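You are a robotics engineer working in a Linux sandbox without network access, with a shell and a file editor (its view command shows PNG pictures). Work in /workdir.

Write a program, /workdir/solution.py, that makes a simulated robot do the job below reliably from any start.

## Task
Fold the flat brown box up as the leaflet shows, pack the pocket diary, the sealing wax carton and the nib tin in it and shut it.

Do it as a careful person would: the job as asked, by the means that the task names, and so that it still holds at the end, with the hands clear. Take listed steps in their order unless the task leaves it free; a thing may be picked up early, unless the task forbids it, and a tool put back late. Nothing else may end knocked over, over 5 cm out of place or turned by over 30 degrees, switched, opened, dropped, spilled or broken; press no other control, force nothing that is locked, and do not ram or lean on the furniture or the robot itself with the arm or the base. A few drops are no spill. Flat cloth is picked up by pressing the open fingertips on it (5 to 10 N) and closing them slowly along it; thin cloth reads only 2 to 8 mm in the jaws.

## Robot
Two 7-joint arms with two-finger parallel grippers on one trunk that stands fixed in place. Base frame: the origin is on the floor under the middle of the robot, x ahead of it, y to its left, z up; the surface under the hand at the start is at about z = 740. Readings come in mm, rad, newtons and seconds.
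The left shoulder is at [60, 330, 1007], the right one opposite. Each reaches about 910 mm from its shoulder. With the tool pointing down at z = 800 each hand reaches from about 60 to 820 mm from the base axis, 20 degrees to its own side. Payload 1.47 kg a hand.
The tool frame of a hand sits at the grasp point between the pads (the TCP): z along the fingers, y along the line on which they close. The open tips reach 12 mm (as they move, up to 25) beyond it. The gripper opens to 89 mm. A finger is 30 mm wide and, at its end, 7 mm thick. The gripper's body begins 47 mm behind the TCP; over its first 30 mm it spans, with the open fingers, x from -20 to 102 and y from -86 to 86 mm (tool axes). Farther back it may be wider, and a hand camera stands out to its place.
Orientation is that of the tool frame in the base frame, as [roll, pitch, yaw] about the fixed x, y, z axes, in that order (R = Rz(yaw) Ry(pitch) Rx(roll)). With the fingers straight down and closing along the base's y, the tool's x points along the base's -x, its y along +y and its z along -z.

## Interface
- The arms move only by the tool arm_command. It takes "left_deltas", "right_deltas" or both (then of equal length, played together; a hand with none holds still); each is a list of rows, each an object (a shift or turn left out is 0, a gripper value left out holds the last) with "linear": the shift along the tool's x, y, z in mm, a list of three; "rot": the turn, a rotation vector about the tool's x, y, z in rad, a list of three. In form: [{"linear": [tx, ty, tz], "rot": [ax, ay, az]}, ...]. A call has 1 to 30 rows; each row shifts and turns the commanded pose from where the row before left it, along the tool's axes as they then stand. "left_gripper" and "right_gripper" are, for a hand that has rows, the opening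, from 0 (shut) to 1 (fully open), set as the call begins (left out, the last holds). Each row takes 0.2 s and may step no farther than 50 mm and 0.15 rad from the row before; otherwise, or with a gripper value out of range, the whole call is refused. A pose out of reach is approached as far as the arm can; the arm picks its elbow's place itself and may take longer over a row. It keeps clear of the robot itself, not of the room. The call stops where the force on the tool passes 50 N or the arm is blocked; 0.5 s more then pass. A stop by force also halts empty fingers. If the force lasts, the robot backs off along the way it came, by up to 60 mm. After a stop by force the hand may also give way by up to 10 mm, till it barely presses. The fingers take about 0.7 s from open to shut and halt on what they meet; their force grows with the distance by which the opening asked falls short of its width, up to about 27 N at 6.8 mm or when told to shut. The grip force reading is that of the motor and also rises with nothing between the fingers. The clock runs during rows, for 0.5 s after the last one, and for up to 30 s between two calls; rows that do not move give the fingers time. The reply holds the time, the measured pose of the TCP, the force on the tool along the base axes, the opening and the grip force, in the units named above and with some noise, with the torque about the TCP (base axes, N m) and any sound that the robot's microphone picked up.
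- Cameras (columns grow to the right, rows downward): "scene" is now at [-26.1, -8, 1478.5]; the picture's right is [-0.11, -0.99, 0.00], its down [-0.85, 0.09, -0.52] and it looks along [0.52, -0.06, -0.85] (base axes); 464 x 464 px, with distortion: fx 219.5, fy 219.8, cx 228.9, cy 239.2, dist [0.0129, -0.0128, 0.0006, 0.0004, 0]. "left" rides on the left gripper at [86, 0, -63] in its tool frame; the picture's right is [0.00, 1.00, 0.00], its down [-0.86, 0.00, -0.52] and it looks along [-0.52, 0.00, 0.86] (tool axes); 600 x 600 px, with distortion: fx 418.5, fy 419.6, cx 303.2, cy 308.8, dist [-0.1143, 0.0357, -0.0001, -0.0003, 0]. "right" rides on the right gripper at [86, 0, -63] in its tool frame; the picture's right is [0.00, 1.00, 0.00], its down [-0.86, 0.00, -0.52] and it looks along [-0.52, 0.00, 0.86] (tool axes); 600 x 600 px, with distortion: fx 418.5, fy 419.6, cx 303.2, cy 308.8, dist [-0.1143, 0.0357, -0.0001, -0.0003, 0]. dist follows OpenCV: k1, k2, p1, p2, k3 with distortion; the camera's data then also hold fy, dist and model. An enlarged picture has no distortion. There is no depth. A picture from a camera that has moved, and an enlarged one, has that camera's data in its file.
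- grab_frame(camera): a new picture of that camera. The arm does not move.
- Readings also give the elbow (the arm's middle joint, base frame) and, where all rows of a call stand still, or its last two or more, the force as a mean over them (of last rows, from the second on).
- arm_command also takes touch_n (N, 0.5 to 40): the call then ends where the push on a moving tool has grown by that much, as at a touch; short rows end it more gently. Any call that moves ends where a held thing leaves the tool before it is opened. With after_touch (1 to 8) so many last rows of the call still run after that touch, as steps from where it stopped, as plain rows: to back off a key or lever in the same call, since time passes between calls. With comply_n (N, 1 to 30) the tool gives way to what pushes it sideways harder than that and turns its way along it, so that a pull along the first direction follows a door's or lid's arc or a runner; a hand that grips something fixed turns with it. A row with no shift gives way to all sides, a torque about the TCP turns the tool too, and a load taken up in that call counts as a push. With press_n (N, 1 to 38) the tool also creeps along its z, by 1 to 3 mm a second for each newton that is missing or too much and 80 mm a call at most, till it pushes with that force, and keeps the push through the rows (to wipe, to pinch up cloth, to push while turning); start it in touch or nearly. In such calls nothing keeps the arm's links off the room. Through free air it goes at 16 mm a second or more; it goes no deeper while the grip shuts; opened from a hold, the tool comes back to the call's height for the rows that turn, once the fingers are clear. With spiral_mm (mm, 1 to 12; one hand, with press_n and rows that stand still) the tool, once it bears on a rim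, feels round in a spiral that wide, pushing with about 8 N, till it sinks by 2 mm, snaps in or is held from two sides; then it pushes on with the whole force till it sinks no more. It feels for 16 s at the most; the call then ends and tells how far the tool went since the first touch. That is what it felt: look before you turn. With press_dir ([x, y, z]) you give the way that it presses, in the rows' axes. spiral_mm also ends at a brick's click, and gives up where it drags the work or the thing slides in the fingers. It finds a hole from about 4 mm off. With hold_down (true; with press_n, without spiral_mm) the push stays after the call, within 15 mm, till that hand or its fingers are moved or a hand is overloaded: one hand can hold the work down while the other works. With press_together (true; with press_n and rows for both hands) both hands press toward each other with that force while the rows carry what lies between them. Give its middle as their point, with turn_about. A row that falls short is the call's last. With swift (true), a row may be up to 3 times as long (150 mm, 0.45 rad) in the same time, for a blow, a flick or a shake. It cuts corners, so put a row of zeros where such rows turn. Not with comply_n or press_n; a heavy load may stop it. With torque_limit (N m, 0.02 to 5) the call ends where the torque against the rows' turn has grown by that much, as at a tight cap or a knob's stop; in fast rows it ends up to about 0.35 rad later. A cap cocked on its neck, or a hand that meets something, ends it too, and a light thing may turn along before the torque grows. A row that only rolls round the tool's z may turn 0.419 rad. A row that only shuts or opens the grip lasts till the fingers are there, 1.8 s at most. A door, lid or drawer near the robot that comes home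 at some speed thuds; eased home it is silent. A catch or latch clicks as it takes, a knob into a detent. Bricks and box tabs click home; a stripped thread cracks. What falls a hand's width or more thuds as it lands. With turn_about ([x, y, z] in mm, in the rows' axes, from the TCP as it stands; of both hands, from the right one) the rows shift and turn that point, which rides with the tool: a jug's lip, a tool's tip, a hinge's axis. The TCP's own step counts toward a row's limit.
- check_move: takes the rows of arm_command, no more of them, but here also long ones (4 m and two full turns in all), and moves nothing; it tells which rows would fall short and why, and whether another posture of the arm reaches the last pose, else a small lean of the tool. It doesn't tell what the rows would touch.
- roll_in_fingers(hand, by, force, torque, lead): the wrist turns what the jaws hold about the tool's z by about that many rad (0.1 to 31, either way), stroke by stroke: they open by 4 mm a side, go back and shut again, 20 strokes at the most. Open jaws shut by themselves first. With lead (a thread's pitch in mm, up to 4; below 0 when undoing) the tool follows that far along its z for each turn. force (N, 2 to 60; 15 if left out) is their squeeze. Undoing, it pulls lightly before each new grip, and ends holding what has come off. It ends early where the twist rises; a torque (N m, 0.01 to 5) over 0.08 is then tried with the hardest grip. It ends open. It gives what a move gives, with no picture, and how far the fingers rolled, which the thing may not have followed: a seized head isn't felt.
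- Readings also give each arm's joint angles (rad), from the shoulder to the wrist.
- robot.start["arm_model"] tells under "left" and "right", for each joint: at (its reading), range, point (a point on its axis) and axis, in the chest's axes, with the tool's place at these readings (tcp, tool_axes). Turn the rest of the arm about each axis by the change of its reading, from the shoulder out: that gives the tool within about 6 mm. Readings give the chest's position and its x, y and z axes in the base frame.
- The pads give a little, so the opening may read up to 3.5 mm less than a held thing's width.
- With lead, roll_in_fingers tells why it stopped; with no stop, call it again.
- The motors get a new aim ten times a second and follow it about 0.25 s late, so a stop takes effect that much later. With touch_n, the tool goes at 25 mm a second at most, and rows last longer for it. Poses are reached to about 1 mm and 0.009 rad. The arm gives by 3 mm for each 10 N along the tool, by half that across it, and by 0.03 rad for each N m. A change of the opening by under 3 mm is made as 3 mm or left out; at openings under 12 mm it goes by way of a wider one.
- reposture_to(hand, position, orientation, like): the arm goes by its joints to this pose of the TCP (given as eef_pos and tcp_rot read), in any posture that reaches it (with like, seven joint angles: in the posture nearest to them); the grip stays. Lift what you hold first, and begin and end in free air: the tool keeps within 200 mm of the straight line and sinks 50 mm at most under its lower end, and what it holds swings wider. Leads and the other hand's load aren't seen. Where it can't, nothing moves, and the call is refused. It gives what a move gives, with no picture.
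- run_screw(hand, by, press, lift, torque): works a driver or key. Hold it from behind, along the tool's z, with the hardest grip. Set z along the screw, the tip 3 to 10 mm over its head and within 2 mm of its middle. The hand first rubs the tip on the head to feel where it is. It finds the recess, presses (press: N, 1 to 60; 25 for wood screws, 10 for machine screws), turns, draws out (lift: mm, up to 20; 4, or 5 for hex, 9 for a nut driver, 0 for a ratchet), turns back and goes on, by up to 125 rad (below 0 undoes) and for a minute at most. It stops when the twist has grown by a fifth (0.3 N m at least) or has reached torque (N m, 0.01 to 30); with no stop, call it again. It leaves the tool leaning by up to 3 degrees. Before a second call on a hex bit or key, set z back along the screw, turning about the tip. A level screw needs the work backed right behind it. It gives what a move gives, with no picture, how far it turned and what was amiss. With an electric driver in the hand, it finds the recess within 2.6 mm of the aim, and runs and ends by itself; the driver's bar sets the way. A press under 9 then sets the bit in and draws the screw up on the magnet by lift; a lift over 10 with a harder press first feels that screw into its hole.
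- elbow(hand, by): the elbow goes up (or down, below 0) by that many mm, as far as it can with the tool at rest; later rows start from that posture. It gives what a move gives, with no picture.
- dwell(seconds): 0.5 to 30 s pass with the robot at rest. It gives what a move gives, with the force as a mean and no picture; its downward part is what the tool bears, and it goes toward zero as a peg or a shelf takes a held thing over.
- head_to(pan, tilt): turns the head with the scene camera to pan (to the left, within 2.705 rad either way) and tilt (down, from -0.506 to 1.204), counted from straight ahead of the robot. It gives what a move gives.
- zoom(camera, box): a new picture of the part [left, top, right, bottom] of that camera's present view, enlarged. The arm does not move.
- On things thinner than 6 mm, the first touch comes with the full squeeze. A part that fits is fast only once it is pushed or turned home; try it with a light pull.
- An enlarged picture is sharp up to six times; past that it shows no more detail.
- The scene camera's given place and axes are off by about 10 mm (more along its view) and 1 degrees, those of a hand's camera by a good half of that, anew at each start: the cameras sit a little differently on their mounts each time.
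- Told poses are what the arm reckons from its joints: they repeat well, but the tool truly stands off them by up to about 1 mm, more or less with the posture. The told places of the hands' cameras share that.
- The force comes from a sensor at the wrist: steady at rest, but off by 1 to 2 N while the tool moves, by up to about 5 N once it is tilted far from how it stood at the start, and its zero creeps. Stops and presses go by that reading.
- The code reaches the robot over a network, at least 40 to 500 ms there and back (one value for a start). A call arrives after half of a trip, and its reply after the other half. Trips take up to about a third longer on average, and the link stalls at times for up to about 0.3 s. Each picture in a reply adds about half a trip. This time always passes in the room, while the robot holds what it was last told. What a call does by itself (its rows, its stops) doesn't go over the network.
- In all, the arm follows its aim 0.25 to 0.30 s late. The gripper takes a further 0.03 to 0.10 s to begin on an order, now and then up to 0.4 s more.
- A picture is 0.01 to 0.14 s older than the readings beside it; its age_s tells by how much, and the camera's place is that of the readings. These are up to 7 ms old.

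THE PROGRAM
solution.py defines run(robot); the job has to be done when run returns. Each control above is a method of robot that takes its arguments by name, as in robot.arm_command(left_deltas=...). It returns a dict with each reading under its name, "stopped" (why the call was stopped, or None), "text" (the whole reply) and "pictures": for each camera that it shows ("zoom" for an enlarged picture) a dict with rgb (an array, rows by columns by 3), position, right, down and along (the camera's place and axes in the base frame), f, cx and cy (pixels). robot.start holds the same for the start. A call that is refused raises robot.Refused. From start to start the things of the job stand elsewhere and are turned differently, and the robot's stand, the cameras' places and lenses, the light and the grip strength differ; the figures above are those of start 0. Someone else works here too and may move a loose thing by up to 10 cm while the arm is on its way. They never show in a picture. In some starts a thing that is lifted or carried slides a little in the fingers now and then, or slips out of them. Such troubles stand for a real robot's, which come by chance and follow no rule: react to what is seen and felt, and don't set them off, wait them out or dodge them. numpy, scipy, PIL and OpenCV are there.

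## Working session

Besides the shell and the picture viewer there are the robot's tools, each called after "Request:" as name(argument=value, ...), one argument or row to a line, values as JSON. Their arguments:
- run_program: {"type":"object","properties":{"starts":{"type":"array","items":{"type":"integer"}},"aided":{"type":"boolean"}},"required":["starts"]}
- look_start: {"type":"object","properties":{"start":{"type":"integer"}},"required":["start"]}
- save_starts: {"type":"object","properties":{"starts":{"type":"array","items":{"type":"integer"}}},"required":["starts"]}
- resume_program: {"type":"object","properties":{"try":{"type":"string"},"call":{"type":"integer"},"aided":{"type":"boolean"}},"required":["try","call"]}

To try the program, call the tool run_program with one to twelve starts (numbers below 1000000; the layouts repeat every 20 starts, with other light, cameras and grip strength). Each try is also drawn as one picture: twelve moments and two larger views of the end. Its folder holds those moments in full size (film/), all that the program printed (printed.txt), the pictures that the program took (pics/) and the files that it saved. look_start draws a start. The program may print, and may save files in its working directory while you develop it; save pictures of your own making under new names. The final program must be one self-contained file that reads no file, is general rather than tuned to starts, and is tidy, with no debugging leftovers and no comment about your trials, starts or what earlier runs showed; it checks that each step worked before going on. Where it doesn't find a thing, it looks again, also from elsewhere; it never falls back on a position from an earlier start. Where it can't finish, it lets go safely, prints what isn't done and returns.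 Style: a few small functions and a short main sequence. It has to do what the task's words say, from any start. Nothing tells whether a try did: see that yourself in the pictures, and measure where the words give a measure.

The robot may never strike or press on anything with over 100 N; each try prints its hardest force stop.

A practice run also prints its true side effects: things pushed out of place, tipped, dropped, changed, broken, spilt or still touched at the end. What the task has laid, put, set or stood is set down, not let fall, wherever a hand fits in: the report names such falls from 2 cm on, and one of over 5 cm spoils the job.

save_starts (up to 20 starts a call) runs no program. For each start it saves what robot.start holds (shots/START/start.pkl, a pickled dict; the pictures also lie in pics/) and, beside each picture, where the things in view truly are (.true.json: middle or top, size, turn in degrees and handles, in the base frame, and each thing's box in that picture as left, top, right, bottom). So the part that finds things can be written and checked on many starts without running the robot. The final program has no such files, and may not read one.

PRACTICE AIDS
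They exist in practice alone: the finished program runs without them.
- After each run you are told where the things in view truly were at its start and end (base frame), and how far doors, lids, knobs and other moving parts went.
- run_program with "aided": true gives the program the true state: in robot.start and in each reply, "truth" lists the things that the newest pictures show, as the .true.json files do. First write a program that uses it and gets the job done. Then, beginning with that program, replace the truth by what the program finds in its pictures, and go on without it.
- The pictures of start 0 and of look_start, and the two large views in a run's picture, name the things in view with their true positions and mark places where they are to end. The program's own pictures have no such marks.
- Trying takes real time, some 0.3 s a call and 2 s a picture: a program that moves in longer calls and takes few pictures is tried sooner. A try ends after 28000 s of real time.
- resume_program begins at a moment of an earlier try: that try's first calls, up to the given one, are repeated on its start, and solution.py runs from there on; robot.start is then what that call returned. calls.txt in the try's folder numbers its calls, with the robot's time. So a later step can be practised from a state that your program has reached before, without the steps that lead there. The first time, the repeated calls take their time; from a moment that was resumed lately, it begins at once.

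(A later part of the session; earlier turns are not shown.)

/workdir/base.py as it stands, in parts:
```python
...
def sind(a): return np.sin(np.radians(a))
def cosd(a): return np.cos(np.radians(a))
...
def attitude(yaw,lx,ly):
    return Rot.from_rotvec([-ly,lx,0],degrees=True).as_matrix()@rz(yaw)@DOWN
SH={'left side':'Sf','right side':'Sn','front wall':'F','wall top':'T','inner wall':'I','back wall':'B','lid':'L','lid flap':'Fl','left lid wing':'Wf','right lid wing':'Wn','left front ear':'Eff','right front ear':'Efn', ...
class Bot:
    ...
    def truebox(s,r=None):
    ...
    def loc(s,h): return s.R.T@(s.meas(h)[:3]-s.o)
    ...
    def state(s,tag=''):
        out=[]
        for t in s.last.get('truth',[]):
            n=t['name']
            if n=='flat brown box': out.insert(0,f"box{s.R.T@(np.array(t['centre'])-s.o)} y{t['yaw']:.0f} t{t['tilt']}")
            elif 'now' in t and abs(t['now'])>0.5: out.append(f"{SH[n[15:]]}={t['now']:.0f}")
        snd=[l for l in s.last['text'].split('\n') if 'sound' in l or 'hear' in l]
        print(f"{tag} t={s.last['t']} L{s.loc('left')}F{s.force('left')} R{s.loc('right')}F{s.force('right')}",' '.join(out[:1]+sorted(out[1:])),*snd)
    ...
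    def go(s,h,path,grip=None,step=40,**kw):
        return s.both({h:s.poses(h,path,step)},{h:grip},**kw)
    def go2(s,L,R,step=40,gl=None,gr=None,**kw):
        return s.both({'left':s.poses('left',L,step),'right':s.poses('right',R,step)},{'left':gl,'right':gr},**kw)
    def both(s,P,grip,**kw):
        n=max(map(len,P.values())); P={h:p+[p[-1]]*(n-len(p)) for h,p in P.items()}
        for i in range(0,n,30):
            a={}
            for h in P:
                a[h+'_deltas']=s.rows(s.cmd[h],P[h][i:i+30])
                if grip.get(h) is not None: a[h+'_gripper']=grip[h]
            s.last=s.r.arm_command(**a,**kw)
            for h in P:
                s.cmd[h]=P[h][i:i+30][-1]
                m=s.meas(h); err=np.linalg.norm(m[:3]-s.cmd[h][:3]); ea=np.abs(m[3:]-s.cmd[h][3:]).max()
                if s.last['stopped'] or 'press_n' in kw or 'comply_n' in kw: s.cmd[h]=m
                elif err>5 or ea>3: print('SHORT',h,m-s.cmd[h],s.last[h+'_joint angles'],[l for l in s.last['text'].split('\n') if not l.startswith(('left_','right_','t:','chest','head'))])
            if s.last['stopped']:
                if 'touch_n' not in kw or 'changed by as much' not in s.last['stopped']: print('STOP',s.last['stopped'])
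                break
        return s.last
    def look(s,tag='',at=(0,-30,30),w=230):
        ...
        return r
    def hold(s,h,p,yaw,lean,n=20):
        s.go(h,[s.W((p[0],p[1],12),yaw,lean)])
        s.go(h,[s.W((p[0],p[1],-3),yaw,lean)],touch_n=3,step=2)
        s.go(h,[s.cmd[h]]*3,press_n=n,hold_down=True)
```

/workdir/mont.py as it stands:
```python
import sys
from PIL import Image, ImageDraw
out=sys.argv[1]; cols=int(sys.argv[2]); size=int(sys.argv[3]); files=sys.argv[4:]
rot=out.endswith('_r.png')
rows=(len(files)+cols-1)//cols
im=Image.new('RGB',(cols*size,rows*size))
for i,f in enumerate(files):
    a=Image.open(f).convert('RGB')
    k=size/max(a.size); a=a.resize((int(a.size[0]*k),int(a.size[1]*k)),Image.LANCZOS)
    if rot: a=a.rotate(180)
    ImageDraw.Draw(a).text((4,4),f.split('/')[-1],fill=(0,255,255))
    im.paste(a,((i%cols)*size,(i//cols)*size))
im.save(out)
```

Request:
run_program(
  starts=[0],
  aided=true,
)

```text
start 0: the program ran to its end; ended at 114 s after 54 calls; force stops 0; side effects: flat box is still touched; picture: runs/009_start0/film.png
truly, at the start (base frame, mm): flat brown box middle [409.0, -195.0, 741.0], turned 173.0 degrees; pocket diary middle [463.0, 251.0, 752.0], turned -21.0 degrees; flat brown box inside top [409.0, -197.0, 743.0], turned 173.0 degrees; sealing wax carton middle [436.0, 181.0, 752.0], turned -21.0 degrees; nib tin middle [411.0, 117.0, 752.0], turned -21.0 degrees; order tray middle [437.0, 184.0, 745.0], turned -21.0 degrees; green cloth middle [673.0, 250.0, 761.0], its own corners [[708.0, 166.0, 763.0], [581.0, 206.0, 743.0], [641.0, 226.0, 783.0], [766.0, 237.0, 741.0]], 30% lying open; flat brown box left side middle [522.0, -210.0, 741.0], turned to 0.0 degrees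 (shut 90.0, open 0.0); flat brown box front wall middle [424.0, -78.0, 741.0], turned to -0.0 degrees (shut 90.0, open 0.0); flat brown box right side middle [297.0, -181.0, 741.0], turned to 0.0 degrees (shut 90.0, open 0.0); flat brown box back wall middle [394.0, -313.0, 741.0], turned to -0.0 degrees (shut 90.0, open 0.0); flat brown box wall top middle [428.0, -53.0, 741.0], turned to 0.0 degrees (shut 90.0, open 0.0); flat brown box left front ear middle [537.0, -90.0, 741.0], turned to -0.0 degrees (shut 90.0, open 0.0); flat brown box inner wall middle [431.0, -29.0, 741.0], turned to 0.0 degrees (shut 90.0, open 0.0); flat brown box left back ear middle [506.0, -326.0, 741.0], turned to 0.0 degrees (shut 90.0, open 0.0); flat brown box right front ear middle [313.0, -62.0, 741.0], turned to -0.0 degrees (shut 90.0, open 0.0)
truly, at the end (base frame, mm): flat brown box middle [417.0, -193.0, 741.0], turned 172.0 degrees; pocket diary middle [463.0, 251.0, 752.0], turned -21.0 degrees; flat brown box inside top [416.0, -195.0, 743.0], turned 172.0 degrees; sealing wax carton middle [436.0, 181.0, 752.0], turned -21.0 degrees; nib tin middle [411.0, 117.0, 752.0], turned -21.0 degrees; flat brown box back wall middle [400.0, -310.0, 741.0], turned to 0.0 degrees (shut 90.0, open 0.0); flat brown box right side middle [304.0, -178.0, 742.0], turned to 0.1 degrees (shut 90.0, open 0.0); flat brown box right front ear middle [321.0, -58.0, 742.0], turned to 0.0 degrees (shut 90.0, open 0.0); flat brown box left back ear middle [512.0, -325.0, 742.0], turned to 0.0 degrees (shut 90.0, open 0.0); flat brown box left side middle [529.0, -209.0, 742.0], turned to 0.0 degrees (shut 90.0, open 0.0); flat brown box front wall middle [433.0, -76.0, 742.0], turned to 0.0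 degrees (shut 90.0, open 0.0); flat brown box wall top middle [436.0, -52.0, 742.0], turned to -0.0 degrees (shut 90.0, open 0.0); flat brown box right back ear middle [288.0, -294.0, 742.0], turned to 0.0 degrees (shut 90.0, open 0.0); flat brown box inner wall middle [440.0, -27.0, 742.0], turned to -0.0 degrees (shut 90.0, open 0.0); flat brown box lid middle [385.0, -422.0, 741.0], turned to -0.0 degrees (shut 90.0, open 0.0); flat brown box left lid wing middle [487.0, -440.0, 741.0], turned to 0.0 degrees (shut 90.0, open 0.0)
truly, parts that move: flat brown box left side turns from 90 (shut) to 0 (open) degrees: 0 at the start, 0 to 0 on the way, 0 at the end; flat brown box front wall turns from 90 (shut) to 0 (open) degrees: -0 at the start, -0 to -0 on the way, 0 at the end; flat brown box right side turns from 90 (shut) to 0 (open) degrees: 0 at the start, 0 to 6.8 on the way, 0.1 at the end; flat brown box back wall turns from 90 (shut) to 0 (open) degrees: -0 at the start, -0 to -0 on the way, 0 at the end; flat brown box wall top turns from 90 (shut) to 0 (open) degrees: 0 at the start, 0 to 0 on the way, -0 at the end; flat brown box left front ear turns from 90 (shut) to 0 (open) degrees: -0 at the start, -0 to -0 on the way, 0 at the end; flat brown box inner wall turns from 90 (shut) to 0 (open) degrees: 0 at the start, 0 to 0 on the way, -0 at the end; flat brown box left back ear turns from 90 (shut) to 0 (open) degrees: 0 at the start, 0 to 0 on the way, 0 at the end
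, -4.363]"]
a10 t=53.4 L[-103.1   50.8    8. ]F[-6.4  1.6 -2.2] R[ 26.7 -57.6   2.5]F[-0.6 -2.1 23.4] box[6.8 1.9 1. ] y172 t0 Sn=7
a20 t=55.5 L[-96.7  50.   18.5]F[-0.1  0.1 -0.2] R[ 26.9 -57.6   2.4]F[-1.6 -3.2 26.9] box[6.8 1.9 1. ] y172 t0
a30 t=57.1 L[-93.   50.2  24.9]F[ 0.2 -0.2  0.1] R[ 26.9 -57.6   2.5]F[-0.7 -2.5 23.8] box[6.8 1.9 1. ] y172 t0
a45 t=58.7 L[-85.9  50.4  34.2]F[-0.1  0.2 -0.3] R[ 26.9 -57.6   2.5]F[-0.7 -2.4 23.9] box[6.8 1.9 1. ] y172 t0
a60 t=60.4 L[-76.9  50.1  41.6]F[-0.1  0.1 -0.2] R[ 26.9 -57.6   2.5]F[-0.7 -2.4 23.9] box[6.8 1.9 1. ] y172 t0
60 t=60.4 L[-76.9  50.1  41.6]F[-0.1  0.1 -0.2] R[ 26.9 -57.6   2.5]F[-0.7 -2.4 23.9] box[6.8 1.9 1. ] y172 t0
d-20 t=64.7 L[-60.1  49.6  32.9]F[-0.3 -0.  -0.3] R[ 26.9 -57.5   2.5]F[-0.8 -2.4 24.2] box[6.8 1.9 1. ] y172 t0
   back t=65.7 L[-70.   50.3  32.1]F[ 0.  -0.1  0.1] R[ 26.9 -57.5   2.4]F[-1.7 -3.3 26.8] box[6.8 1.9 1. ] y172 t0
d-10 t=67.6 L[-50.5  50.8  30.6]F[ 0.1  0.2 -0.2] R[ 26.9 -57.5   2.5]F[-0.8 -2.6 24. ] box[6.8 1.9 1. ] y172 t0
   back t=68.8 L[-70.9  50.7  30.8]F[-0.1 -0.  -0.2] R[ 27.  -57.5   2.4]F[-1.5 -2.5 26.2] box[6.8 1.9 1. ] y172 t0
d0 t=71.1 L[-40.4  50.1  27.8]F[-0.   0.2  0. ] R[ 27.  -57.4   2.5]F[-0.8 -2.6 23.8] box[6.8 1.9 1. ] y172 t0
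   back t=72.6 L[-69.7  50.3  28.4]F[-0.1  0.3  0.1] R[ 26.9 -57.4   2.4]F[-1.4 -2.8 26. ] box[6.8 1.9 1. ] y172 t0
d10 t=75.3 L[-30.1  50.5  26.4]F[ 0.  -0.1 -0.2] R[ 26.9 -57.4   2.5]F[-0.8 -2.6 24.1] box[6.8 1.9 1. ] y172 t0
   back t=76.9 L[-69.8  50.4  25.9]F[-0.2 -0.1  0. ] R[ 27.  -57.4   2.4]F[-1.4 -3.  26.2] box[6.8 1.9 1. ] y172 t0
d17 t=79.8 L[-22.8  49.6  22.7]F[-0.4  0.3 -0.2] R[ 27.  -57.4   2.5]F[-0.5 -2.8 23.3] box[6.8 1.9 1. ] y172 t0
   back t=81.6 L[-69.8  50.2  22.4]F[ 0.1  0.  -0.2] R[ 26.9 -57.3   2.4]F[-1.5 -3.  26.3] box[6.8 1.9 1. ] y172 t0
d24 t=84.7 L[-16.2  50.5  18.2]F[-0.2  0.3 -0.3] R[ 26.9 -57.3   2.5]F[-0.6 -2.6 23.7] box[6.8 1.9 1. ] y172 t0
   back t=86.5 L[-70.6  50.1  18.5]F[ 0.2  0.3 -0.3] R[ 26.9 -57.3   2.4]F[-1.5 -2.8 26.2] box[6.8 1.9 1. ] y172 t0
d30 t=90.1 L[-9.9 50.  15.2]F[ 0.3  0.1 -0.4] R[ 26.9 -57.2   2.4]F[-0.1 -0.4 22.2] box[6.7 2.9 1. ] y172 t0
   back t=92.2 L[-71.1  50.6  15.9]F[0.2 0.4 0.1] R[ 26.9 -57.1   2.3]F[-1.6 -2.9 26.2] box[6.7 2.9 1. ] y172 t0
end t=92.2 L[-71.1  50.6  15.9]F[0.2 0.4 0.1] R[ 26.9 -57.1   2.3]F[-1.6 -2.9 26.2] box[6.7 2.9 1. ] y172 t0
end t=92.2 L[-71.1  50.6  15.9]F[0.2 0.4 0.1] R[ 26.9 -57.1   2.3]F[-1.6 -2.9 26.2] box[7.7 3.  1. ] y172 t0
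```

```bash
cd /workdir; head -16 runs/009_start0/printed.txt
```

```text
hold t=12.3 L[-151.3   60.6  150. ]F[-0.1 -0.2 -0.3] R[ 21.4 -59.4   2.3]F[-9.6 -6.4 27.2] box[1.  0.1 1. ] y173 t0
table t=16.4 L[-123.4   51.     3.1]F[ 0.2  0.1 -0.2] R[ 21.9 -59.1   2.3]F[-7.7 -4.6 24.1] box[1.  0.1 1. ] y173 t0
down t=17.4 L[-121.8   49.9    3.4]F[-0.2 -0.1  0.1] R[ 22.  -59.    2.4]F[-7.4 -4.3 23.9] box[2.  0.3 1. ] y173 t0
edge t=20.4 L[-109.8   49.5    4. ]F[0.4 0.1 1. ] R[ 22.4 -58.8   2.4]F[-6.9 -4.  23.6] box[2.  0.3 1. ] y173 t0
push t=21.4 L[-109.2   49.7    2.5]F[-2.7  0.7  0.8] R[ 22.5 -58.6   2.5]F[-6.  -3.7 22.6] box[2.  0.3 1. ] y173 t0
a5 t=22.9 L[-106.3   50.4    7.2]F[-0.4  0.  -0.5] R[ 23.  -58.4   2.5]F[-6.3 -4.5 25.7] box[2.9 1.4 1. ] y173 t0 Sn=1
a10 t=24.4 L[-106.5   50.2   11.2]F[-0.3 -0.  -0.1] R[ 23.  -58.6   2.3]F[-6.2 -4.2 25.5] box[2.9 1.4 1. ] y173 t0 Sn=1
a20 t=26.5 L[-104.1   50.2   18.4]F[ 0.1  0.1 -0.1] R[ 23.2 -58.4   2.3]F[-5.7 -4.  25.1] box[2.9 1.4 1. ] y173 t0 Sn=1
table t=30.2 L[-123.    50.6    2.8]F[-0.1  0.2  0. ] R[ 23.5 -58.2   2.3]F[-5.1 -3.5 24.5] box[2.9 1.4 1. ] y173 t0 Sn=1
down t=31.3 L[-121.5   50.5    3.3]F[-0.3 -0.   0. ] R[ 23.5 -58.2   2.3]F[-5.  -3.4 24.3] box[3.8 1.5 1. ] y173 t0 Sn=1
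edge t=34.5 L[-108.2   49.7    2.9]F[-0.3 -0.1 -0.2] R[ 24.  -58.1   2.3]F[-5.1 -2.8 24.3] box[3.8 1.5 1. ] y173 t0
push t=35.6 L[-107.2   49.8    2.9]F[-6.9  0.9  1.8] R[ 24.2 -58.1   2.3]F[-4.  -2.5 23.3] box[3.8 1.5 1. ] y173 t0
a5 t=37.1 L[-105.9   50.4    5.1]F[-5.   0.2 -1.6] R[ 24.8 -57.9   2.4]F[-3.8 -2.3 25.3] box[4.8 1.6 1. ] y172 t0 Sn=3
a10 t=38.8 L[-101.9   49.5   10.9]F[ 0.2  0.1 -0.1] R[ 25.  -57.7   2.4]F[-3.7 -2.5 25.6] box[4.8 1.6 1. ] y172 t0 Sn=1
a20 t=40.9 L[-100.3   49.8   18.7]F[-0.1  0.3  0.1] R[ 25.1 -57.7   2.4]F[-3.6 -2.6 25.5] box[4.8 1.6 1. ] y172 t0 Sn=1
table t=44.9 L[-122.1   50.1    3. ]F[0.2 0.  0.3] R[ 25.3 -57.7   2.4]F[-3.3 -2.4 25.3] box[4.8 1.6 1. ] y172 t0 Sn=1
```

```bash
cd /workdir; grep SHORT runs/009_start0/printed.txt | cut -c1-300; cat > body.py <<'E'
def ang(b,n):
    for t in b.last['truth']:
        if SH.get(t['name'][15:])==n: return t['now']
    return None
def run(robot):
    b=Bot(robot); b.truebox()
    W=b.W
    b.go2([W((-150,60,150),270)],[W((-30,-80,150),90,(0,-10))],gl=0.5,gr=0)
    b.go('right',[W((-30,-80,150),0,(0,-10))])
    b.hold('right',(-30,-80),0,(0,-10),n=35); b.state('hold')
    yaw=270; ln=(-3,0); x0=-122; Y=70
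    for push in (9,13):
        b.go('left',[W((x0,Y,60),yaw,ln),W((x0,Y,12),yaw,ln)])
        r=b.go('left',[W((x0,Y,-8),yaw,ln)],touch_n=3,step=2); b.state('table')
        zt=b.loc('left')[2]
        b.go('left',[W((x0,Y,zt),yaw,ln)]); b.look(tag='down')
        r=b.go('left',[W((x0+20,Y,zt),yaw,ln)],touch_n=3,step=2); b.state('edge')
        p=b.loc('left')
        b.go('left',[W(p+[push,0,0],yaw,ln)]); b.state('push')
        for a in (5,10,15,20,25):
            b.go('left',[W(p+[push+44*(1-cosd(a)),0,44*sind(a)],yaw,ln)],step=1.5); b.state(f'a{a}')
        if ang(b,'Sn')>8: break
    else: return
    for a in (30,45,60):
        b.go('left',[W(p+[push*(60-a)/40+44*(1-cosd(a)),0,44*sind(a)-(a-30)/6],yaw,ln)],step=3); b.state(f'a{a}')
    b.look(tag='60')
    q=p+[44,0,0]
    b.go('left',[W(q+[-25,0,25],yaw,ln)],step=3)
    for d,z in ((-20,35),(-10,33),(0,30),(10,28),(17,25),(24,22),(30,18)):
        b.go('left',[W(q+[d,0,z-5],yaw,ln)],step=5); b.state(f'd{d}')
        b.go('left',[W(q+[-40,0,z-8],yaw,ln)],step=12); b.state(f'   back')
    b.look(tag='end')
E
sed -i "s/l.startswith(('left_','right_','t:','chest','head'))/l.startswith(('left','right','t:','chest','head'))/; s/elif err>5 or ea>3/elif (err>5 or ea>3) and np.linalg.norm(s.last[h+'_wrist_force'])<3/" base.py; cat base.py body.py > solution.py
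```

```text
SHORT left [-5.6  0.3 -0.2 -0.3  0.5 -0. ] [1.552, 0.501, -0.449, 2.093, 0.194, 0.531, -0.707] ["left joints allow a turn about the tool's z of: [3.142, -4.363]"]
SHORT left [-4.6  0.9 -2.7 -0.3  0.4 -0.1] [1.555, 0.489, -0.456, 2.093, 0.183, 0.541, -0.702] ["left joints allow a turn about the tool's z of: [3.142, -4.363]"]
```

Request:
run_program(
  starts=[0],
  aided=true,
)

```text
start 0: the program ran to its end; ended at 47 s after 27 calls; force stops 1, the hardest at 54 N; side effects: flat box is still touched; picture: runs/010_start0/film.png
truly, at the start (base frame, mm): flat brown box middle [409.0, -195.0, 741.0], turned 173.0 degrees; pocket diary middle [463.0, 251.0, 752.0], turned -21.0 degrees; flat brown box inside top [409.0, -197.0, 743.0], turned 173.0 degrees; sealing wax carton middle [436.0, 181.0, 752.0], turned -21.0 degrees; nib tin middle [411.0, 117.0, 752.0], turned -21.0 degrees; order tray middle [437.0, 184.0, 745.0], turned -21.0 degrees; green cloth middle [673.0, 250.0, 761.0], its own corners [[708.0, 166.0, 763.0], [581.0, 206.0, 743.0], [641.0, 226.0, 783.0], [766.0, 237.0, 741.0]], 30% lying open; flat brown box left side middle [522.0, -210.0, 741.0], turned to 0.0 degrees (shut 90.0, open 0.0); flat brown box front wall middle [424.0, -78.0, 741.0], turned to -0.0 degrees (shut 90.0, open 0.0); flat brown box right side middle [297.0, -181.0, 741.0], turned to 0.0 degrees (shut 90.0, open 0.0); flat brown box back wall middle [394.0, -313.0, 741.0], turned to -0.0 degrees (shut 90.0, open 0.0); flat brown box wall top middle [428.0, -53.0, 741.0], turned to 0.0 degrees (shut 90.0, open 0.0); flat brown box left front ear middle [537.0, -90.0, 741.0], turned to -0.0 degrees (shut 90.0, open 0.0); flat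 brown box inner wall middle [431.0, -29.0, 741.0], turned to 0.0 degrees (shut 90.0, open 0.0); flat brown box left back ear middle [506.0, -326.0, 741.0], turned to 0.0 degrees (shut 90.0, open 0.0); flat brown box right front ear middle [313.0, -62.0, 741.0], turned to -0.0 degrees (shut 90.0, open 0.0)
truly, at the end (base frame, mm): flat brown box middle [426.0, -204.0, 741.0], turned 168.0 degrees; pocket diary middle [463.0, 251.0, 752.0], turned -21.0 degrees; flat brown box inside top [425.0, -205.0, 743.0], turned 168.0 degrees; sealing wax carton middle [436.0, 181.0, 752.0], turned -21.0 degrees; nib tin middle [411.0, 117.0, 752.0], turned -21.0 degrees; flat brown box back wall middle [401.0, -319.0, 741.0], turned to -0.0 degrees (shut 90.0, open 0.0); flat brown box right front ear middle [341.0, -62.0, 742.0], turned to 0.0 degrees (shut 90.0, open 0.0); flat brown box right side middle [315.0, -180.0, 741.0], turned to -0.0 degrees (shut 90.0, open 0.0); flat brown box right back ear middle [290.0, -295.0, 742.0], turned to 0.3 degrees (shut 90.0, open 0.0); flat brown box front wall middle [451.0, -88.0, 741.0], turned to -0.0 degrees (shut 90.0, open 0.0); flat brown box wall top middle [456.0, -64.0, 741.0], turned to 0.0 degrees (shut 90.0, open 0.0); flat brown box inner wall middle [461.0, -40.0, 742.0], turned to 0.0 degrees (shut 90.0, open 0.0); flat brown box lid middle [377.0, -430.0, 741.0], turned to 0.0 degrees (shut 90.0, open 0.0); flat brown box left back ear middle [511.0, -342.0, 742.0], turned to 0.0 degrees (shut 90.0, open 0.0); flat brown box right lid wing middle [275.0, -411.0, 742.0], turned to 0.0 degrees (shut 90.0, open 0.0); flat brown box left side middle [536.0, -228.0, 742.0], turned to 0.0 degrees (shut 90.0, open 0.0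)
truly, parts that move: flat brown box left side turns from 90 (shut) to 0 (open) degrees: 0 at the start, 0 to 0 on the way, 0 at the end; flat brown box front wall turns from 90 (shut) to 0 (open) degrees: -0 at the start, -0 to -0 on the way, -0 at the end; flat brown box right side turns from 90 (shut) to 0 (open) degrees: 0 at the start, 0 to 0.1 on the way, -0 at the end; flat brown box back wall turns from 90 (shut) to 0 (open) degrees: -0 at the start, -0 to -0 on the way, -0 at the end; flat brown box wall top turns from 90 (shut) to 0 (open) degrees: 0 at the start, 0 to 0 on the way, 0 at the end; flat brown box left front ear turns from 90 (shut) to 0 (open) degrees: -0 at the start, -0 to -0 on the way, -0 at the end; flat brown box inner wall turns from 90 (shut) to 0 (open) degrees: 0 at the start, 0 to 0 on the way, 0 at the end; flat brown box left back ear turns from 90 (shut) to 0 (open) degrees: 0 at the start, 0 to 0 on the way, 0 at the end
STOP stopped in row 3 (right hand): the force on the tool passed its limit at 54 N (the readings are from after the stop); the commanded pose is now the measured one
hold t=12.3 L[-151.    60.9  149.2]F[ 0.   0.6 -0.6] R[-27.9 -79.9   3. ]F[-1.7 -0.   4.1] box[2.  0.3 1. ] y173 t0
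table t=16.5 L[-123.2   70.9    0.7]F[ 0.  -0.1  0.4] R[-27.7 -79.8   3.3]F[-0.4  0.2  1.5] box[2.  0.3 1. ] y173 t0
down t=17.6 L[-121.8   69.7    0.6]F[-0.1 -0.   0.1] R[-27.7 -79.8   3.3]F[-0.5 -0.1  1.3] box[2.  0.3 1. ] y173 t0
edge t=21.1 L[-102.8   69.6    0.7]F[-1.4  0.6  0.6] R[-27.5 -79.9   3.5]F[ 0.1 -0.5  2.5] box[ 7.3 -2.1  1. ] y171 t0
push t=22.2 L[-94.2  68.7   1.3]F[-0.5 -0.3  0. ] R[-27.6 -80.    3.3]F[ 0.3 -0.8  1.5] box[13.8 -5.3  1. ] y169 t0
a5 t=23.6 L[-94.3  69.3   3.9]F[-0.1  0.2 -0.2] R[-27.6 -79.9   3.3]F[ 0.2 -0.4  1.4] box[13.8 -5.3  1. ] y169 t0
a10 t=25.1 L[-93.3  69.4   8.6]F[-0.4  0.  -0.1] R[-27.6 -79.9   3.3]F[ 0.  -0.2  1.3] box[13.8 -5.3  1. ] y169 t0
a15 t=26.5 L[-93.4  69.2  11.6]F[-0.1  0.1 -0.2] R[-27.6 -79.9   3.3]F[-0.1 -0.3  1.3] box[13.8 -5.3  1. ] y169 t0
a20 t=28.0 L[-91.5  69.6  16.1]F[0.1 0.  0.1] R[-27.6 -79.9   3.3]F[ 0.  -0.1  1.3] box[13.8 -5.3  1. ] y169 t0
a25 t=29.5 L[-90.6  69.6  19.4]F[ 0.1 -0.1  0. ] R[-27.6 -79.9   3.3]F[-0.1 -0.1  1.3] box[13.8 -5.3  1. ] y169 t0
table t=33.5 L[-122.6   69.5    0.6]F[-0.1 -0.1  0.1] R[-27.8 -79.8   3.4]F[-0.3  0.1  0.3] box[13.8 -5.3  1. ] y169 t0
down t=34.6 L[-122.7   69.6    0.7]F[ 0.1  0.2 -0.2] R[-27.8 -79.8   3.4]F[-0.3 -0.   0.3] box[13.8 -5.3  2. ] y169 t0
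edge t=38.2 L[-102.6   70.1    0.9]F[-0.1  0.5 -0.2] R[-27.8 -79.8   3.4]F[-0.4  0.1  0.3] box[13.8 -5.3  1. ] y169 t0
push t=39.2 L[-90.2  70.1   0.9]F[-0.6 -0.1  0.2] R[-27.7 -79.8   3.5]F[-0.1 -0.1  0.8] box[16.9 -5.9  2. ] y168 t0
a5 t=40.8 L[-90.   70.3   4.4]F[-0.   0.1 -0.3] R[-27.7 -79.8   3.4]F[-0.2 -0.   0.2] box[18.  -6.8  1. ] y168 t0
a10 t=42.2 L[-89.9  70.3   8.9]F[0.  0.4 0. ] R[-27.7 -79.8   3.4]F[-0.3  0.1  0.1] box[18.  -6.8  1. ] y168 t0
a15 t=43.7 L[-88.7  70.4  12.7]F[-0.2  0.3 -0.3] R[-27.7 -79.8   3.4]F[-0.3 -0.   0.1] box[18.  -6.8  1. ] y168 t0
a20 t=45.1 L[-87.6  70.3  16. ]F[-0.2  0.3 -0.3] R[-27.7 -79.8   3.4]F[-0.3  0.1  0.1] box[18.  -6.8  1. ] y168 t0
a25 t=46.6 L[-85.7  70.3  20.4]F[-0.   0.2 -0.4] R[-27.7 -79.8   3.4]F[-0.4  0.   0.1] box[18.  -6.8  1. ] y168 t0
```

```bash
cd /workdir; head -16 runs/010_start0/printed.txt
```

```text
STOP stopped in row 3 (right hand): the force on the tool passed its limit at 54 N (the readings are from after the stop); the commanded pose is now the measured one
hold t=12.3 L[-151.    60.9  149.2]F[ 0.   0.6 -0.6] R[-27.9 -79.9   3. ]F[-1.7 -0.   4.1] box[2.  0.3 1. ] y173 t0
table t=16.5 L[-123.2   70.9    0.7]F[ 0.  -0.1  0.4] R[-27.7 -79.8   3.3]F[-0.4  0.2  1.5] box[2.  0.3 1. ] y173 t0
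down t=17.6 L[-121.8   69.7    0.6]F[-0.1 -0.   0.1] R[-27.7 -79.8   3.3]F[-0.5 -0.1  1.3] box[2.  0.3 1. ] y173 t0
edge t=21.1 L[-102.8   69.6    0.7]F[-1.4  0.6  0.6] R[-27.5 -79.9   3.5]F[ 0.1 -0.5  2.5] box[ 7.3 -2.1  1. ] y171 t0
push t=22.2 L[-94.2  68.7   1.3]F[-0.5 -0.3  0. ] R[-27.6 -80.    3.3]F[ 0.3 -0.8  1.5] box[13.8 -5.3  1. ] y169 t0
a5 t=23.6 L[-94.3  69.3   3.9]F[-0.1  0.2 -0.2] R[-27.6 -79.9   3.3]F[ 0.2 -0.4  1.4] box[13.8 -5.3  1. ] y169 t0
a10 t=25.1 L[-93.3  69.4   8.6]F[-0.4  0.  -0.1] R[-27.6 -79.9   3.3]F[ 0.  -0.2  1.3] box[13.8 -5.3  1. ] y169 t0
a15 t=26.5 L[-93.4  69.2  11.6]F[-0.1  0.1 -0.2] R[-27.6 -79.9   3.3]F[-0.1 -0.3  1.3] box[13.8 -5.3  1. ] y169 t0
a20 t=28.0 L[-91.5  69.6  16.1]F[0.1 0.  0.1] R[-27.6 -79.9   3.3]F[ 0.  -0.1  1.3] box[13.8 -5.3  1. ] y169 t0
a25 t=29.5 L[-90.6  69.6  19.4]F[ 0.1 -0.1  0. ] R[-27.6 -79.9   3.3]F[-0.1 -0.1  1.3] box[13.8 -5.3  1. ] y169 t0
table t=33.5 L[-122.6   69.5    0.6]F[-0.1 -0.1  0.1] R[-27.8 -79.8   3.4]F[-0.3  0.1  0.3] box[13.8 -5.3  1. ] y169 t0
down t=34.6 L[-122.7   69.6    0.7]F[ 0.1  0.2 -0.2] R[-27.8 -79.8   3.4]F[-0.3 -0.   0.3] box[13.8 -5.3  2. ] y169 t0
edge t=38.2 L[-102.6   70.1    0.9]F[-0.1  0.5 -0.2] R[-27.8 -79.8   3.4]F[-0.4  0.1  0.3] box[13.8 -5.3  1. ] y169 t0
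push t=39.2 L[-90.2  70.1   0.9]F[-0.6 -0.1  0.2] R[-27.7 -79.8   3.5]F[-0.1 -0.1  0.8] box[16.9 -5.9  2. ] y168 t0
a5 t=40.8 L[-90.   70.3   4.4]F[-0.   0.1 -0.3] R[-27.7 -79.8   3.4]F[-0.2 -0.   0.2] box[18.  -6.8  1. ] y168 t0
```

```bash
cd /workdir; python3 - <<'E'
s=open('base.py').read()
i=s.index("    def hold(")
s=s[:i]+'''    def hold(s,h,p,yaw,lean,n=20,z0=12):
        s.go(h,[s.W((p[0],p[1],z0),yaw,lean)])
        s.go(h,[s.W((p[0],p[1],-20),yaw,lean)],touch_n=3,step=2)
        z=s.loc(h)[2]
        s.go(h,[s.W((p[0],p[1],z-n*0.3),yaw,lean)],step=3)
    def ang(s,n):
        for t in s.last['truth']:
            if SH.get(t['name'][15:])==n: return t['now']
'''
open('base.py','w').write(s)
E
cat > body.py <<'E'
def run(robot):
    b=Bot(robot); b.truebox()
    W=b.W
    b.go2([W((-150,20,150),270)],[W((30,-20,150),90,(0,0))],gl=0.5,gr=1)
    b.go2([W((-150,20,150),420)],[W((30,-20,150),0,(15,0))])
    b.hold('right',(10,-10),0,(15,0),n=30,z0=5); b.state('hold')
    yaw=450; ln=(-3,0); x0=-122; Y=10
    for push in (9,13):
        b.go('left',[W((x0,Y,60),yaw,ln),W((x0,Y,12),yaw,ln)])
        r=b.go('left',[W((x0,Y,-8),yaw,ln)],touch_n=3,step=2); b.state('table')
        zt=b.loc('left')[2]
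        b.go('left',[W((x0,Y,zt),yaw,ln)]); b.look(tag='down')
        r=b.go('left',[W((x0+20,Y,zt),yaw,ln)],touch_n=3,step=2); b.state('edge')
        p=b.loc('left')
        b.go('left',[W(p+[push,0,0],yaw,ln)]); b.state('push')
        for a in (5,10,15,20,25):
            b.go('left',[W(p+[push+44*(1-cosd(a)),0,44*sind(a)],yaw,ln)],step=1.5); b.state(f'a{a}')
        if b.ang('Sn')>8: break
    else: return
    for a in (30,45,60):
        b.go('left',[W(p+[push*(60-a)/40+44*(1-cosd(a)),0,44*sind(a)-(a-30)/6],yaw,ln)],step=3); b.state(f'a{a}')
    b.look(tag='60')
    q=p+[44,0,0]
    b.go('left',[W(q+[-25,0,25],yaw,ln)],step=3)
    for d,z in ((-20,35),(-10,33),(0,30),(10,28),(17,25),(24,22)):
        b.go('left',[W(q+[d,0,z-5],yaw,ln)],step=5); b.state(f'd{d}')
        b.go('left',[W(q+[-40,0,z-8],yaw,ln)],step=12); b.state(f'   back')
    b.look(tag='end')
E
cat base.py body.py > solution.py
```

```text
(no output)
```

Request:
run_program(
  starts=[0],
  aided=true,
)

```text
start 0: the program ran to its end; ended at 50 s after 27 calls; force stops 0; side effects: flat box is still touched; picture: runs/011_start0/film.png
truly, at the start (base frame, mm): flat brown box middle [409.0, -195.0, 741.0], turned 173.0 degrees; pocket diary middle [463.0, 251.0, 752.0], turned -21.0 degrees; flat brown box inside top [409.0, -197.0, 743.0], turned 173.0 degrees; sealing wax carton middle [436.0, 181.0, 752.0], turned -21.0 degrees; nib tin middle [411.0, 117.0, 752.0], turned -21.0 degrees; order tray middle [437.0, 184.0, 745.0], turned -21.0 degrees; green cloth middle [673.0, 250.0, 761.0], its own corners [[708.0, 166.0, 763.0], [581.0, 206.0, 743.0], [641.0, 226.0, 783.0], [766.0, 237.0, 741.0]], 30% lying open; flat brown box left side middle [522.0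, -210.0, 741.0], turned to 0.0 degrees (shut 90.0, open 0.0); flat brown box front wall middle [424.0, -78.0, 741.0], turned to -0.0 degrees (shut 90.0, open 0.0); flat brown box right side middle [297.0, -181.0, 741.0], turned to 0.0 degrees (shut 90.0, open 0.0); flat brown box back wall middle [394.0, -313.0, 741.0], turned to -0.0 degrees (shut 90.0, open 0.0); flat brown box wall top middle [428.0, -53.0, 741.0], turned to 0.0 degrees (shut 90.0, open 0.0); flat brown box left front ear middle [537.0, -90.0, 741.0], turned to -0.0 degrees (shut 90.0, open 0.0); flat brown box inner wall middle [431.0, -29.0, 741.0], turned to 0.0 degrees (shut 90.0, open 0.0); flat brown box left back ear middle [506.0, -326.0, 741.0], turned to 0.0 degrees (shut 90.0, open 0.0); flat brown box right front ear middle [313.0, -62.0, 741.0], turned to -0.0 degrees (shut 90.0, open 0.0)
truly, at the end (base frame, mm): flat brown box middle [432.0, -200.0, 742.0], turned 171.0 degrees; pocket diary middle [463.0, 251.0, 752.0], turned -21.0 degrees; flat brown box inside top [432.0, -201.0, 743.0], turned 171.0 degrees; sealing wax carton middle [436.0, 181.0, 752.0], turned -21.0 degrees; nib tin middle [411.0, 117.0, 752.0], turned -21.0 degrees; flat brown box right side middle [320.0, -182.0, 741.0], turned to -0.0 degrees (shut 90.0, open 0.0); flat brown box back wall middle [414.0, -317.0, 741.0], turned to -0.0 degrees (shut 90.0, open 0.0); flat brown box right front ear middle [339.0, -63.0, 742.0], turned to 0.0 degrees (shut 90.0, open 0.0); flat brown box left side middle [544.0, -217.0, 742.0], turned to 0.0 degrees (shut 90.0, open 0.0); flat brown box front wall middle [451.0, -83.0, 741.0], turned to -0.0 degrees (shut 90.0, open 0.0); flat brown box right back ear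 middle [303.0, -298.0, 742.0], turned to 0.0 degrees (shut 90.0, open 0.0); flat brown box wall top middle [454.0, -58.0, 741.0], turned to 0.0 degrees (shut 90.0, open 0.0); flat brown box left back ear middle [526.0, -333.0, 742.0], turned to 0.0 degrees (shut 90.0, open 0.0); flat brown box inner wall middle [458.0, -34.0, 742.0], turned to 0.0 degrees (shut 90.0, open 0.0); flat brown box lid middle [396.0, -428.0, 741.0], turned to 0.0 degrees (shut 90.0, open 0.0); flat brown box right lid wing middle [294.0, -415.0, 742.0], turned to 0.0 degrees (shut 90.0, open 0.0)
truly, parts that move: flat brown box left side turns from 90 (shut) to 0 (open) degrees: 0 at the start, 0 to 0 on the way, 0 at the end; flat brown box front wall turns from 90 (shut) to 0 (open) degrees: -0 at the start, -0 to -0 on the way, -0 at the end; flat brown box right side turns from 90 (shut) to 0 (open) degrees: 0 at the start, 0 to 0 on the way, -0 at the end; flat brown box back wall turns from 90 (shut) to 0 (open) degrees: -0 at the start, -0 to -0 on the way, -0 at the end; flat brown box wall top turns from 90 (shut) to 0 (open) degrees: 0 at the start, 0 to 0 on the way, 0 at the end; flat brown box left front ear turns from 90 (shut) to 0 (open) degrees: -0 at the start, -0 to -0 on the way, 0 at the end; flat brown box inner wall turns from 90 (shut) to 0 (open) degrees: 0 at the start, 0 to 0 on the way, 0 at the end; flat brown box left back ear turns from 90 (shut) to 0 (open) degrees: 0 at the start, 0 to 0 on the way, 0 at the end
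hold t=14.6 L[-151.    20.2  149.4]F[-0.1  0.1 -0.4] R[10.9 -9.9 -6. ]F[-6.1 -3.6 20.3] box[1.  0.1 1. ] y173 t0
table t=20.4 L[-123.3   10.1    1. ]F[-0.2 -0.   0.8] R[11.4 -9.9 -5.3]F[-0.1 -0.8  2.2] box[1.  0.1 1. ] y173 t0
down t=21.4 L[-121.8   10.2    0.7]F[-0.1  0.2  0.2] R[11.4 -9.9 -5.3]F[-0.1 -0.8  1.8] box[1.  0.1 1. ] y173 t0
edge t=24.5 L[-109.7    9.8    0.8]F[-0.   0.2  0.2] R[11.4 -9.7 -5.1]F[ 0.  -0.3  0. ] box[3.  0.4 1. ] y173 t0
push t=25.6 L[-101.1    9.6    0.8]F[-0.7  0.   0. ] R[11.7 -9.6 -5.1]F[ 0.2 -0.3 -0.1] box[11.2 -0.6  2. ] y172 t0
a5 t=27.1 L[-101.     9.3    4.3]F[ 0.2 -0.1 -0.3] R[11.6 -9.7 -5.1]F[ 0.1 -0.1 -0.1] box[11.2 -0.6  2. ] y172 t0
a10 t=28.5 L[-100.3    9.9    8.7]F[-0.   0.1 -0.3] R[11.6 -9.7 -5.1]F[ 0.1 -0.3 -0.1] box[11.2 -0.6  2. ] y172 t0
a15 t=30.0 L[-100.8   10.    11.5]F[-0.3  0.1 -0.2] R[11.6 -9.7 -5.1]F[ 0.2 -0.3  0. ] box[11.2 -0.6  2. ] y172 t0
a20 t=31.5 L[-99.4   9.9  16.2]F[-0.5 -0.1 -0.3] R[11.6 -9.7 -5.1]F[ 0.4 -0.2 -0.1] box[11.2 -0.6  2. ] y172 t0
a25 t=33.0 L[-97.4  10.2  19.8]F[ 0.2  0.2 -0.5] R[11.6 -9.7 -5.1]F[ 0.1 -0.2 -0.1] box[11.2 -0.6  2. ] y172 t0
table t=37.0 L[-122.7    9.5    0.6]F[-0.3 -0.   0.2] R[11.6 -9.7 -5.1]F[ 0.2 -0.3 -0.1] box[11.2 -0.6  2. ] y172 t0
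down t=38.1 L[-121.7   11.     0.8]F[-0.1  0.4  0.1] R[11.6 -9.7 -5.1]F[ 0.2 -0.3  0. ] box[11.2 -0.6  1. ] y172 t0
edge t=41.7 L[-101.9   10.8    0.9]F[-0.3 -0.4  0.1] R[11.6 -9.7 -5.1]F[ 0.1 -0.4 -0.1] box[11.2 -0.6  1. ] y172 t0
push t=42.7 L[-88.9  10.8   0.9]F[-0.3 -0.  -0.1] R[11.5 -9.7 -5.1]F[ 0.1 -0.4  0.1] box[23.4 -2.1  2. ] y171 t0
a5 t=44.2 L[-89.   11.4   5.3]F[ 0.  -0.1 -0.3] R[11.6 -9.7 -5.1]F[ 0.3 -0.3 -0.1] box[23.4 -2.1  2. ] y171 t0
a10 t=45.7 L[-88.1  11.3   8.6]F[-0.1  0.4 -0.2] R[11.6 -9.7 -5.1]F[ 0.2 -0.3 -0.2] box[23.4 -2.1  2. ] y171 t0
a15 t=47.1 L[-88.2  11.5  12. ]F[-0.1  0.1 -0.3] R[11.6 -9.7 -5.1]F[ 0.2 -0.2  0. ] box[23.4 -2.1  2. ] y171 t0
a20 t=48.6 L[-87.   11.3  15.8]F[ 0.2  0.2 -0.1] R[11.6 -9.7 -5.1]F[ 0.3 -0.3  0. ] box[23.4 -2.1  2. ] y171 t0
a25 t=50.0 L[-85.5  11.3  19.1]F[-0.2  0.4 -0.1] R[11.6 -9.7 -5.1]F[ 0.3 -0.2  0. ] box[23.4 -2.1  2. ] y171 t0
```

```bash
cd /workdir; python3 - <<'E'
s=open('base.py').read()
s=s.replace('''        z=s.loc(h)[2]
        s.go(h,[s.W((p[0],p[1],z-n*0.3),yaw,lean)],step=3)
''','''        for f in ([n] if n<=20 else [n*0.6,n]):
            s.go(h,[s.cmd[h]]*4,press_n=f,hold_down=True,press_dir=(attitude(*s.cmd[h][3:]).T@[0,0,-1]).tolist())
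''')
open('base.py','w').write(s)
E
cat base.py body.py > solution.py
```

```text
(no output)
```

Request:
run_program(
  starts=[0],
  aided=true,
)

```text
start 0: the program ran to its end; ended at 52 s after 28 calls; force stops 0; side effects: flat box is still touched; picture: runs/012_start0/film.png
truly, at the start (base frame, mm): flat brown box middle [409.0, -195.0, 741.0], turned 173.0 degrees; pocket diary middle [463.0, 251.0, 752.0], turned -21.0 degrees; flat brown box inside top [409.0, -197.0, 743.0], turned 173.0 degrees; sealing wax carton middle [436.0, 181.0, 752.0], turned -21.0 degrees; nib tin middle [411.0, 117.0, 752.0], turned -21.0 degrees; order tray middle [437.0, 184.0, 745.0], turned -21.0 degrees; green cloth middle [673.0, 250.0, 761.0], its own corners [[708.0, 166.0, 763.0], [581.0, 206.0, 743.0], [641.0, 226.0, 783.0], [766.0, 237.0, 741.0]], 30% lying open; flat brown box left side middle [522.0, -210.0, 741.0], turned to 0.0 degrees (shut 90.0, open 0.0); flat brown box front wall middle [424.0, -78.0, 741.0], turned to -0.0 degrees (shut 90.0, open 0.0); flat brown box right side middle [297.0, -181.0, 741.0], turned to 0.0 degrees (shut 90.0, open 0.0); flat brown box back wall middle [394.0, -313.0, 741.0], turned to -0.0 degrees (shut 90.0, open 0.0); flat brown box wall top middle [428.0, -53.0, 741.0], turned to 0.0 degrees (shut 90.0, open 0.0); flat brown box left front ear middle [537.0, -90.0, 741.0], turned to -0.0 degrees (shut 90.0, open 0.0); flat brown box inner wall middle [431.0, -29.0, 741.0], turned to 0.0 degrees (shut 90.0, open 0.0); flat brown box left back ear middle [506.0, -326.0, 741.0], turned to 0.0 degrees (shut 90.0, open 0.0); flat brown box right front ear middle [313.0, -62.0, 741.0],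 turned to -0.0 degrees (shut 90.0, open 0.0)
truly, at the end (base frame, mm): flat brown box middle [412.0, -195.0, 741.0], turned 173.0 degrees; pocket diary middle [463.0, 251.0, 752.0], turned -21.0 degrees; flat brown box inside top [412.0, -197.0, 743.0], turned 173.0 degrees; sealing wax carton middle [436.0, 181.0, 752.0], turned -21.0 degrees; nib tin middle [411.0, 117.0, 752.0], turned -21.0 degrees; flat brown box left side middle [525.0, -209.0, 742.0], turned to 0.0 degrees (shut 90.0, open 0.0); flat brown box back wall middle [398.0, -312.0, 741.0], turned to 0.0 degrees (shut 90.0, open 0.0); flat brown box front wall middle [427.0, -77.0, 742.0], turned to 0.0 degrees (shut 90.0, open 0.0); flat brown box right side middle [300.0, -181.0, 742.0], turned to 0.0 degrees (shut 90.0, open 0.0); flat brown box right front ear middle [315.0, -61.0, 742.0], turned to 0.0 degrees (shut 90.0, open 0.0); flat brown box left back ear middle [510.0, -326.0, 742.0], turned to 0.0 degrees (shut 90.0, open 0.0); flat brown box wall top middle [430.0, -53.0, 742.0], turned to -0.0 degrees (shut 90.0, open 0.0); flat brown box left front ear middle [539.0, -89.0, 742.0], turned to 0.0 degrees (shut 90.0, open 0.0); flat brown box right back ear middle [286.0, -298.0, 742.0], turned to 0.0 degrees (shut 90.0, open 0.0); flat brown box inner wall middle [433.0, -29.0, 742.0], turned to -0.0 degrees (shut 90.0, open 0.0); flat brown box lid middle [384.0, -424.0, 742.0], turned to -0.0 degrees (shut 90.0, open 0.0)
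truly, parts that move: flat brown box left side turns from 90 (shut) to 0 (open) degrees: 0 at the start, 0 to 0 on the way, 0 at the end; flat brown box front wall turns from 90 (shut) to 0 (open) degrees: -0 at the start, -0 to -0 on the way, 0 at the end; flat brown box right side turns from 90 (shut) to 0 (open) degrees: 0 at the start, 0 to 0 on the way, 0 at the end; flat brown box back wall turns from 90 (shut) to 0 (open) degrees: -0 at the start, -0 to -0 on the way, 0 at the end; flat brown box wall top turns from 90 (shut) to 0 (open) degrees: 0 at the start, 0 to 0 on the way, -0 at the end; flat brown box left front ear turns from 90 (shut) to 0 (open) degrees: -0 at the start, -0 to -0 on the way, 0 at the end; flat brown box inner wall turns from 90 (shut) to 0 (open) degrees: 0 at the start, 0 to 0 on the way, -0 at the end; flat brown box left back ear turns from 90 (shut) to 0 (open) degrees: 0 at the start, 0 to 0 on the way, 0 at the end
 -3.3 30. ] box[2.  0.3 1. ] y173 t0
SHORT left [-33.4  31.6  24.5 -29.8   2.7  -0.3] [2.456, 0.321, -1.377, 1.97, 0.347, 1.129, 1.861] []
a20 t=32.3 L[-176.3   47.6  191.1]F[ 0.1 -0.3  0.1] R[12.7 -8.5 -6.2]F[-8.5 -3.2 30. ] box[2.  0.3 1. ] y173 t0
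SHORT left [-33.1  30.5  25.  -29.8   2.7  -0.3] [2.447, 0.321, -1.374, 1.958, 0.346, 1.14, 1.859] []
a25 t=33.8 L[-174.5   46.6  195.2]F[ 0.3 -0.1 -0.7] R[12.8 -8.5 -6.2]F[-8.3 -3.2 29.8] box[3.  0.4 1. ] y173 t0
SHORT left [-47.6  30.4  23.1 -29.8   2.8  -0.4] [2.114, 0.606, -0.974, 2.063, 0.684, 0.836, 1.656] []
SHORT left [-48.4  30.2  23.5 -29.8   2.8  -0.4] [2.094, 0.651, -0.944, 2.065, 0.744, 0.808, 1.621] []
table t=38.6 L[-173.8   33.9   15.5]F[-0.2  0.3 -0.3] R[13.  -8.4 -6.5]F[-7.8 -2.9 29.6] box[3.  0.4 1. ] y173 t0
SHORT left [-47.6  30.6  23.6 -29.8   2.8  -0.3] [2.129, 0.604, -0.993, 2.063, 0.688, 0.845, 1.655] []
down t=39.8 L[-173.    34.3   39.1]F[0.5 0.3 0. ] R[13.1 -8.4 -6.5]F[-7.7 -3.1 29.3] box[3.  0.4 1. ] y173 t0
SHORT left [-51.6  20.9  22.7 -29.9   2.9  -0.3] [2.058, 0.646, -0.962, 1.991, 0.698, 0.874, 1.635] []
edge t=43.4 L[-155.9   24.2   38.2]F[-0.1 -0.1 -0.2] R[13.3 -8.4 -6.5]F[-7.4 -3.  28.9] box[3.  0.4 1. ] y173 t0
SHORT left [-35.9  36.4  24.7 -29.8   2.8  -0.3] [2.241, 0.489, -1.094, 2.157, 0.593, 0.838, 1.7] []
push t=44.8 L[-183.    55.8   62.9]F[ 0.3 -0.2  0. ] R[13.3 -8.4 -6.5]F[-7.3 -2.9 29. ] box[3.  0.4 1. ] y173 t0
SHORT left [-35.7  36.4  24.8 -29.8   2.8  -0.3] [2.248, 0.482, -1.105, 2.154, 0.583, 0.845, 1.707] []
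a5 t=46.2 L[-182.7   55.9   66.8]F[ 0.  -0.2 -0.2] R[13.3 -8.3 -6.5]F[-7.2 -2.7 29. ] box[3.  0.4 1. ] y173 t0
SHORT left [-36.1  36.   25.1 -29.8   2.8  -0.4] [2.267, 0.485, -1.127, 2.149, 0.588, 0.86, 1.705] []
a10 t=47.7 L[-182.6   55.3   70.9]F[-0.4 -0.1  0. ] R[13.4 -8.3 -6.5]F[-7.  -2.8 28.7] box[3.  0.4 1. ] y173 t0
SHORT left [-36.   35.   25.3 -29.8   2.8  -0.3] [2.269, 0.482, -1.134, 2.14, 0.578, 0.871, 1.709] []
a15 t=49.2 L[-181.5   54.4   74.9]F[ 0.2  0.  -0.3] R[13.4 -8.3 -6.5]F[-6.9 -2.7 28.9] box[3.  0.4 1. ] y173 t0
SHORT left [-35.4  35.3  25.5 -29.8   2.7  -0.3] [2.272, 0.476, -1.143, 2.136, 0.569, 0.878, 1.712] []
a20 t=50.6 L[-179.7   54.8   78.7]F[ 0.2  0.3 -0.3] R[13.7 -8.2 -6.2]F[-6.8 -2.7 28.9] box[3.  0.4 1. ] y173 t0
SHORT left [-36.2  34.6  25.3 -29.8   2.8  -0.3] [2.272, 0.473, -1.148, 2.129, 0.564, 0.887, 1.716] []
a25 t=52.1 L[-179.1   54.    82.1]F[ 0.2  0.  -0.3] R[13.8 -8.2 -6.2]F[-6.7 -2.6 28.8] box[3.  0.4 1. ] y173 t0
```

```bash
cd /workdir; head -6 runs/012_start0/printed.txt; python3 mont.py pics/m.png 3 600 runs/012_start0/film/0[3-5]*.png runs/011_start0/film/0[3-5]*.png
```

```text
hold t=16.3 L[-151.1   20.7  150. ]F[-0.1  0.3 -0.3] R[11.2 -9.1 -6.2]F[-10.   -3.8  30.7] box[1.  0.1 1. ] y173 t0
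SHORT left [-26.9  14.4 137.2 -29.8   2.7  -0.3] [2.164, 0.487, -1.14, 1.881, 0.496, 1.094, 1.758] []
SHORT left [-28.   14.1 136.9 -29.8   2.8  -0.4] [2.143, 0.51, -1.105, 1.908, 0.525, 1.051, 1.74] []
table t=20.2 L[-151.5   20.5  128.9]F[-0.2 -0.  -0.1] R[11.6 -9.  -6.2]F[-10.3  -3.9  31. ] box[1.  0.1 1. ] y173 t0
SHORT left [-27.4  14.1  22.8 -29.8   2.8  -0.3] [2.185, 0.503, -1.169, 1.876, 0.515, 1.11, 1.744] []
down t=21.4 L[-150.9   20.5  151.7]F[ 0.1  0.3 -0.1] R[11.5 -8.8 -6.3]F[-10.   -3.9  31. ] box[2.  0.3 1. ] y173 t0
```

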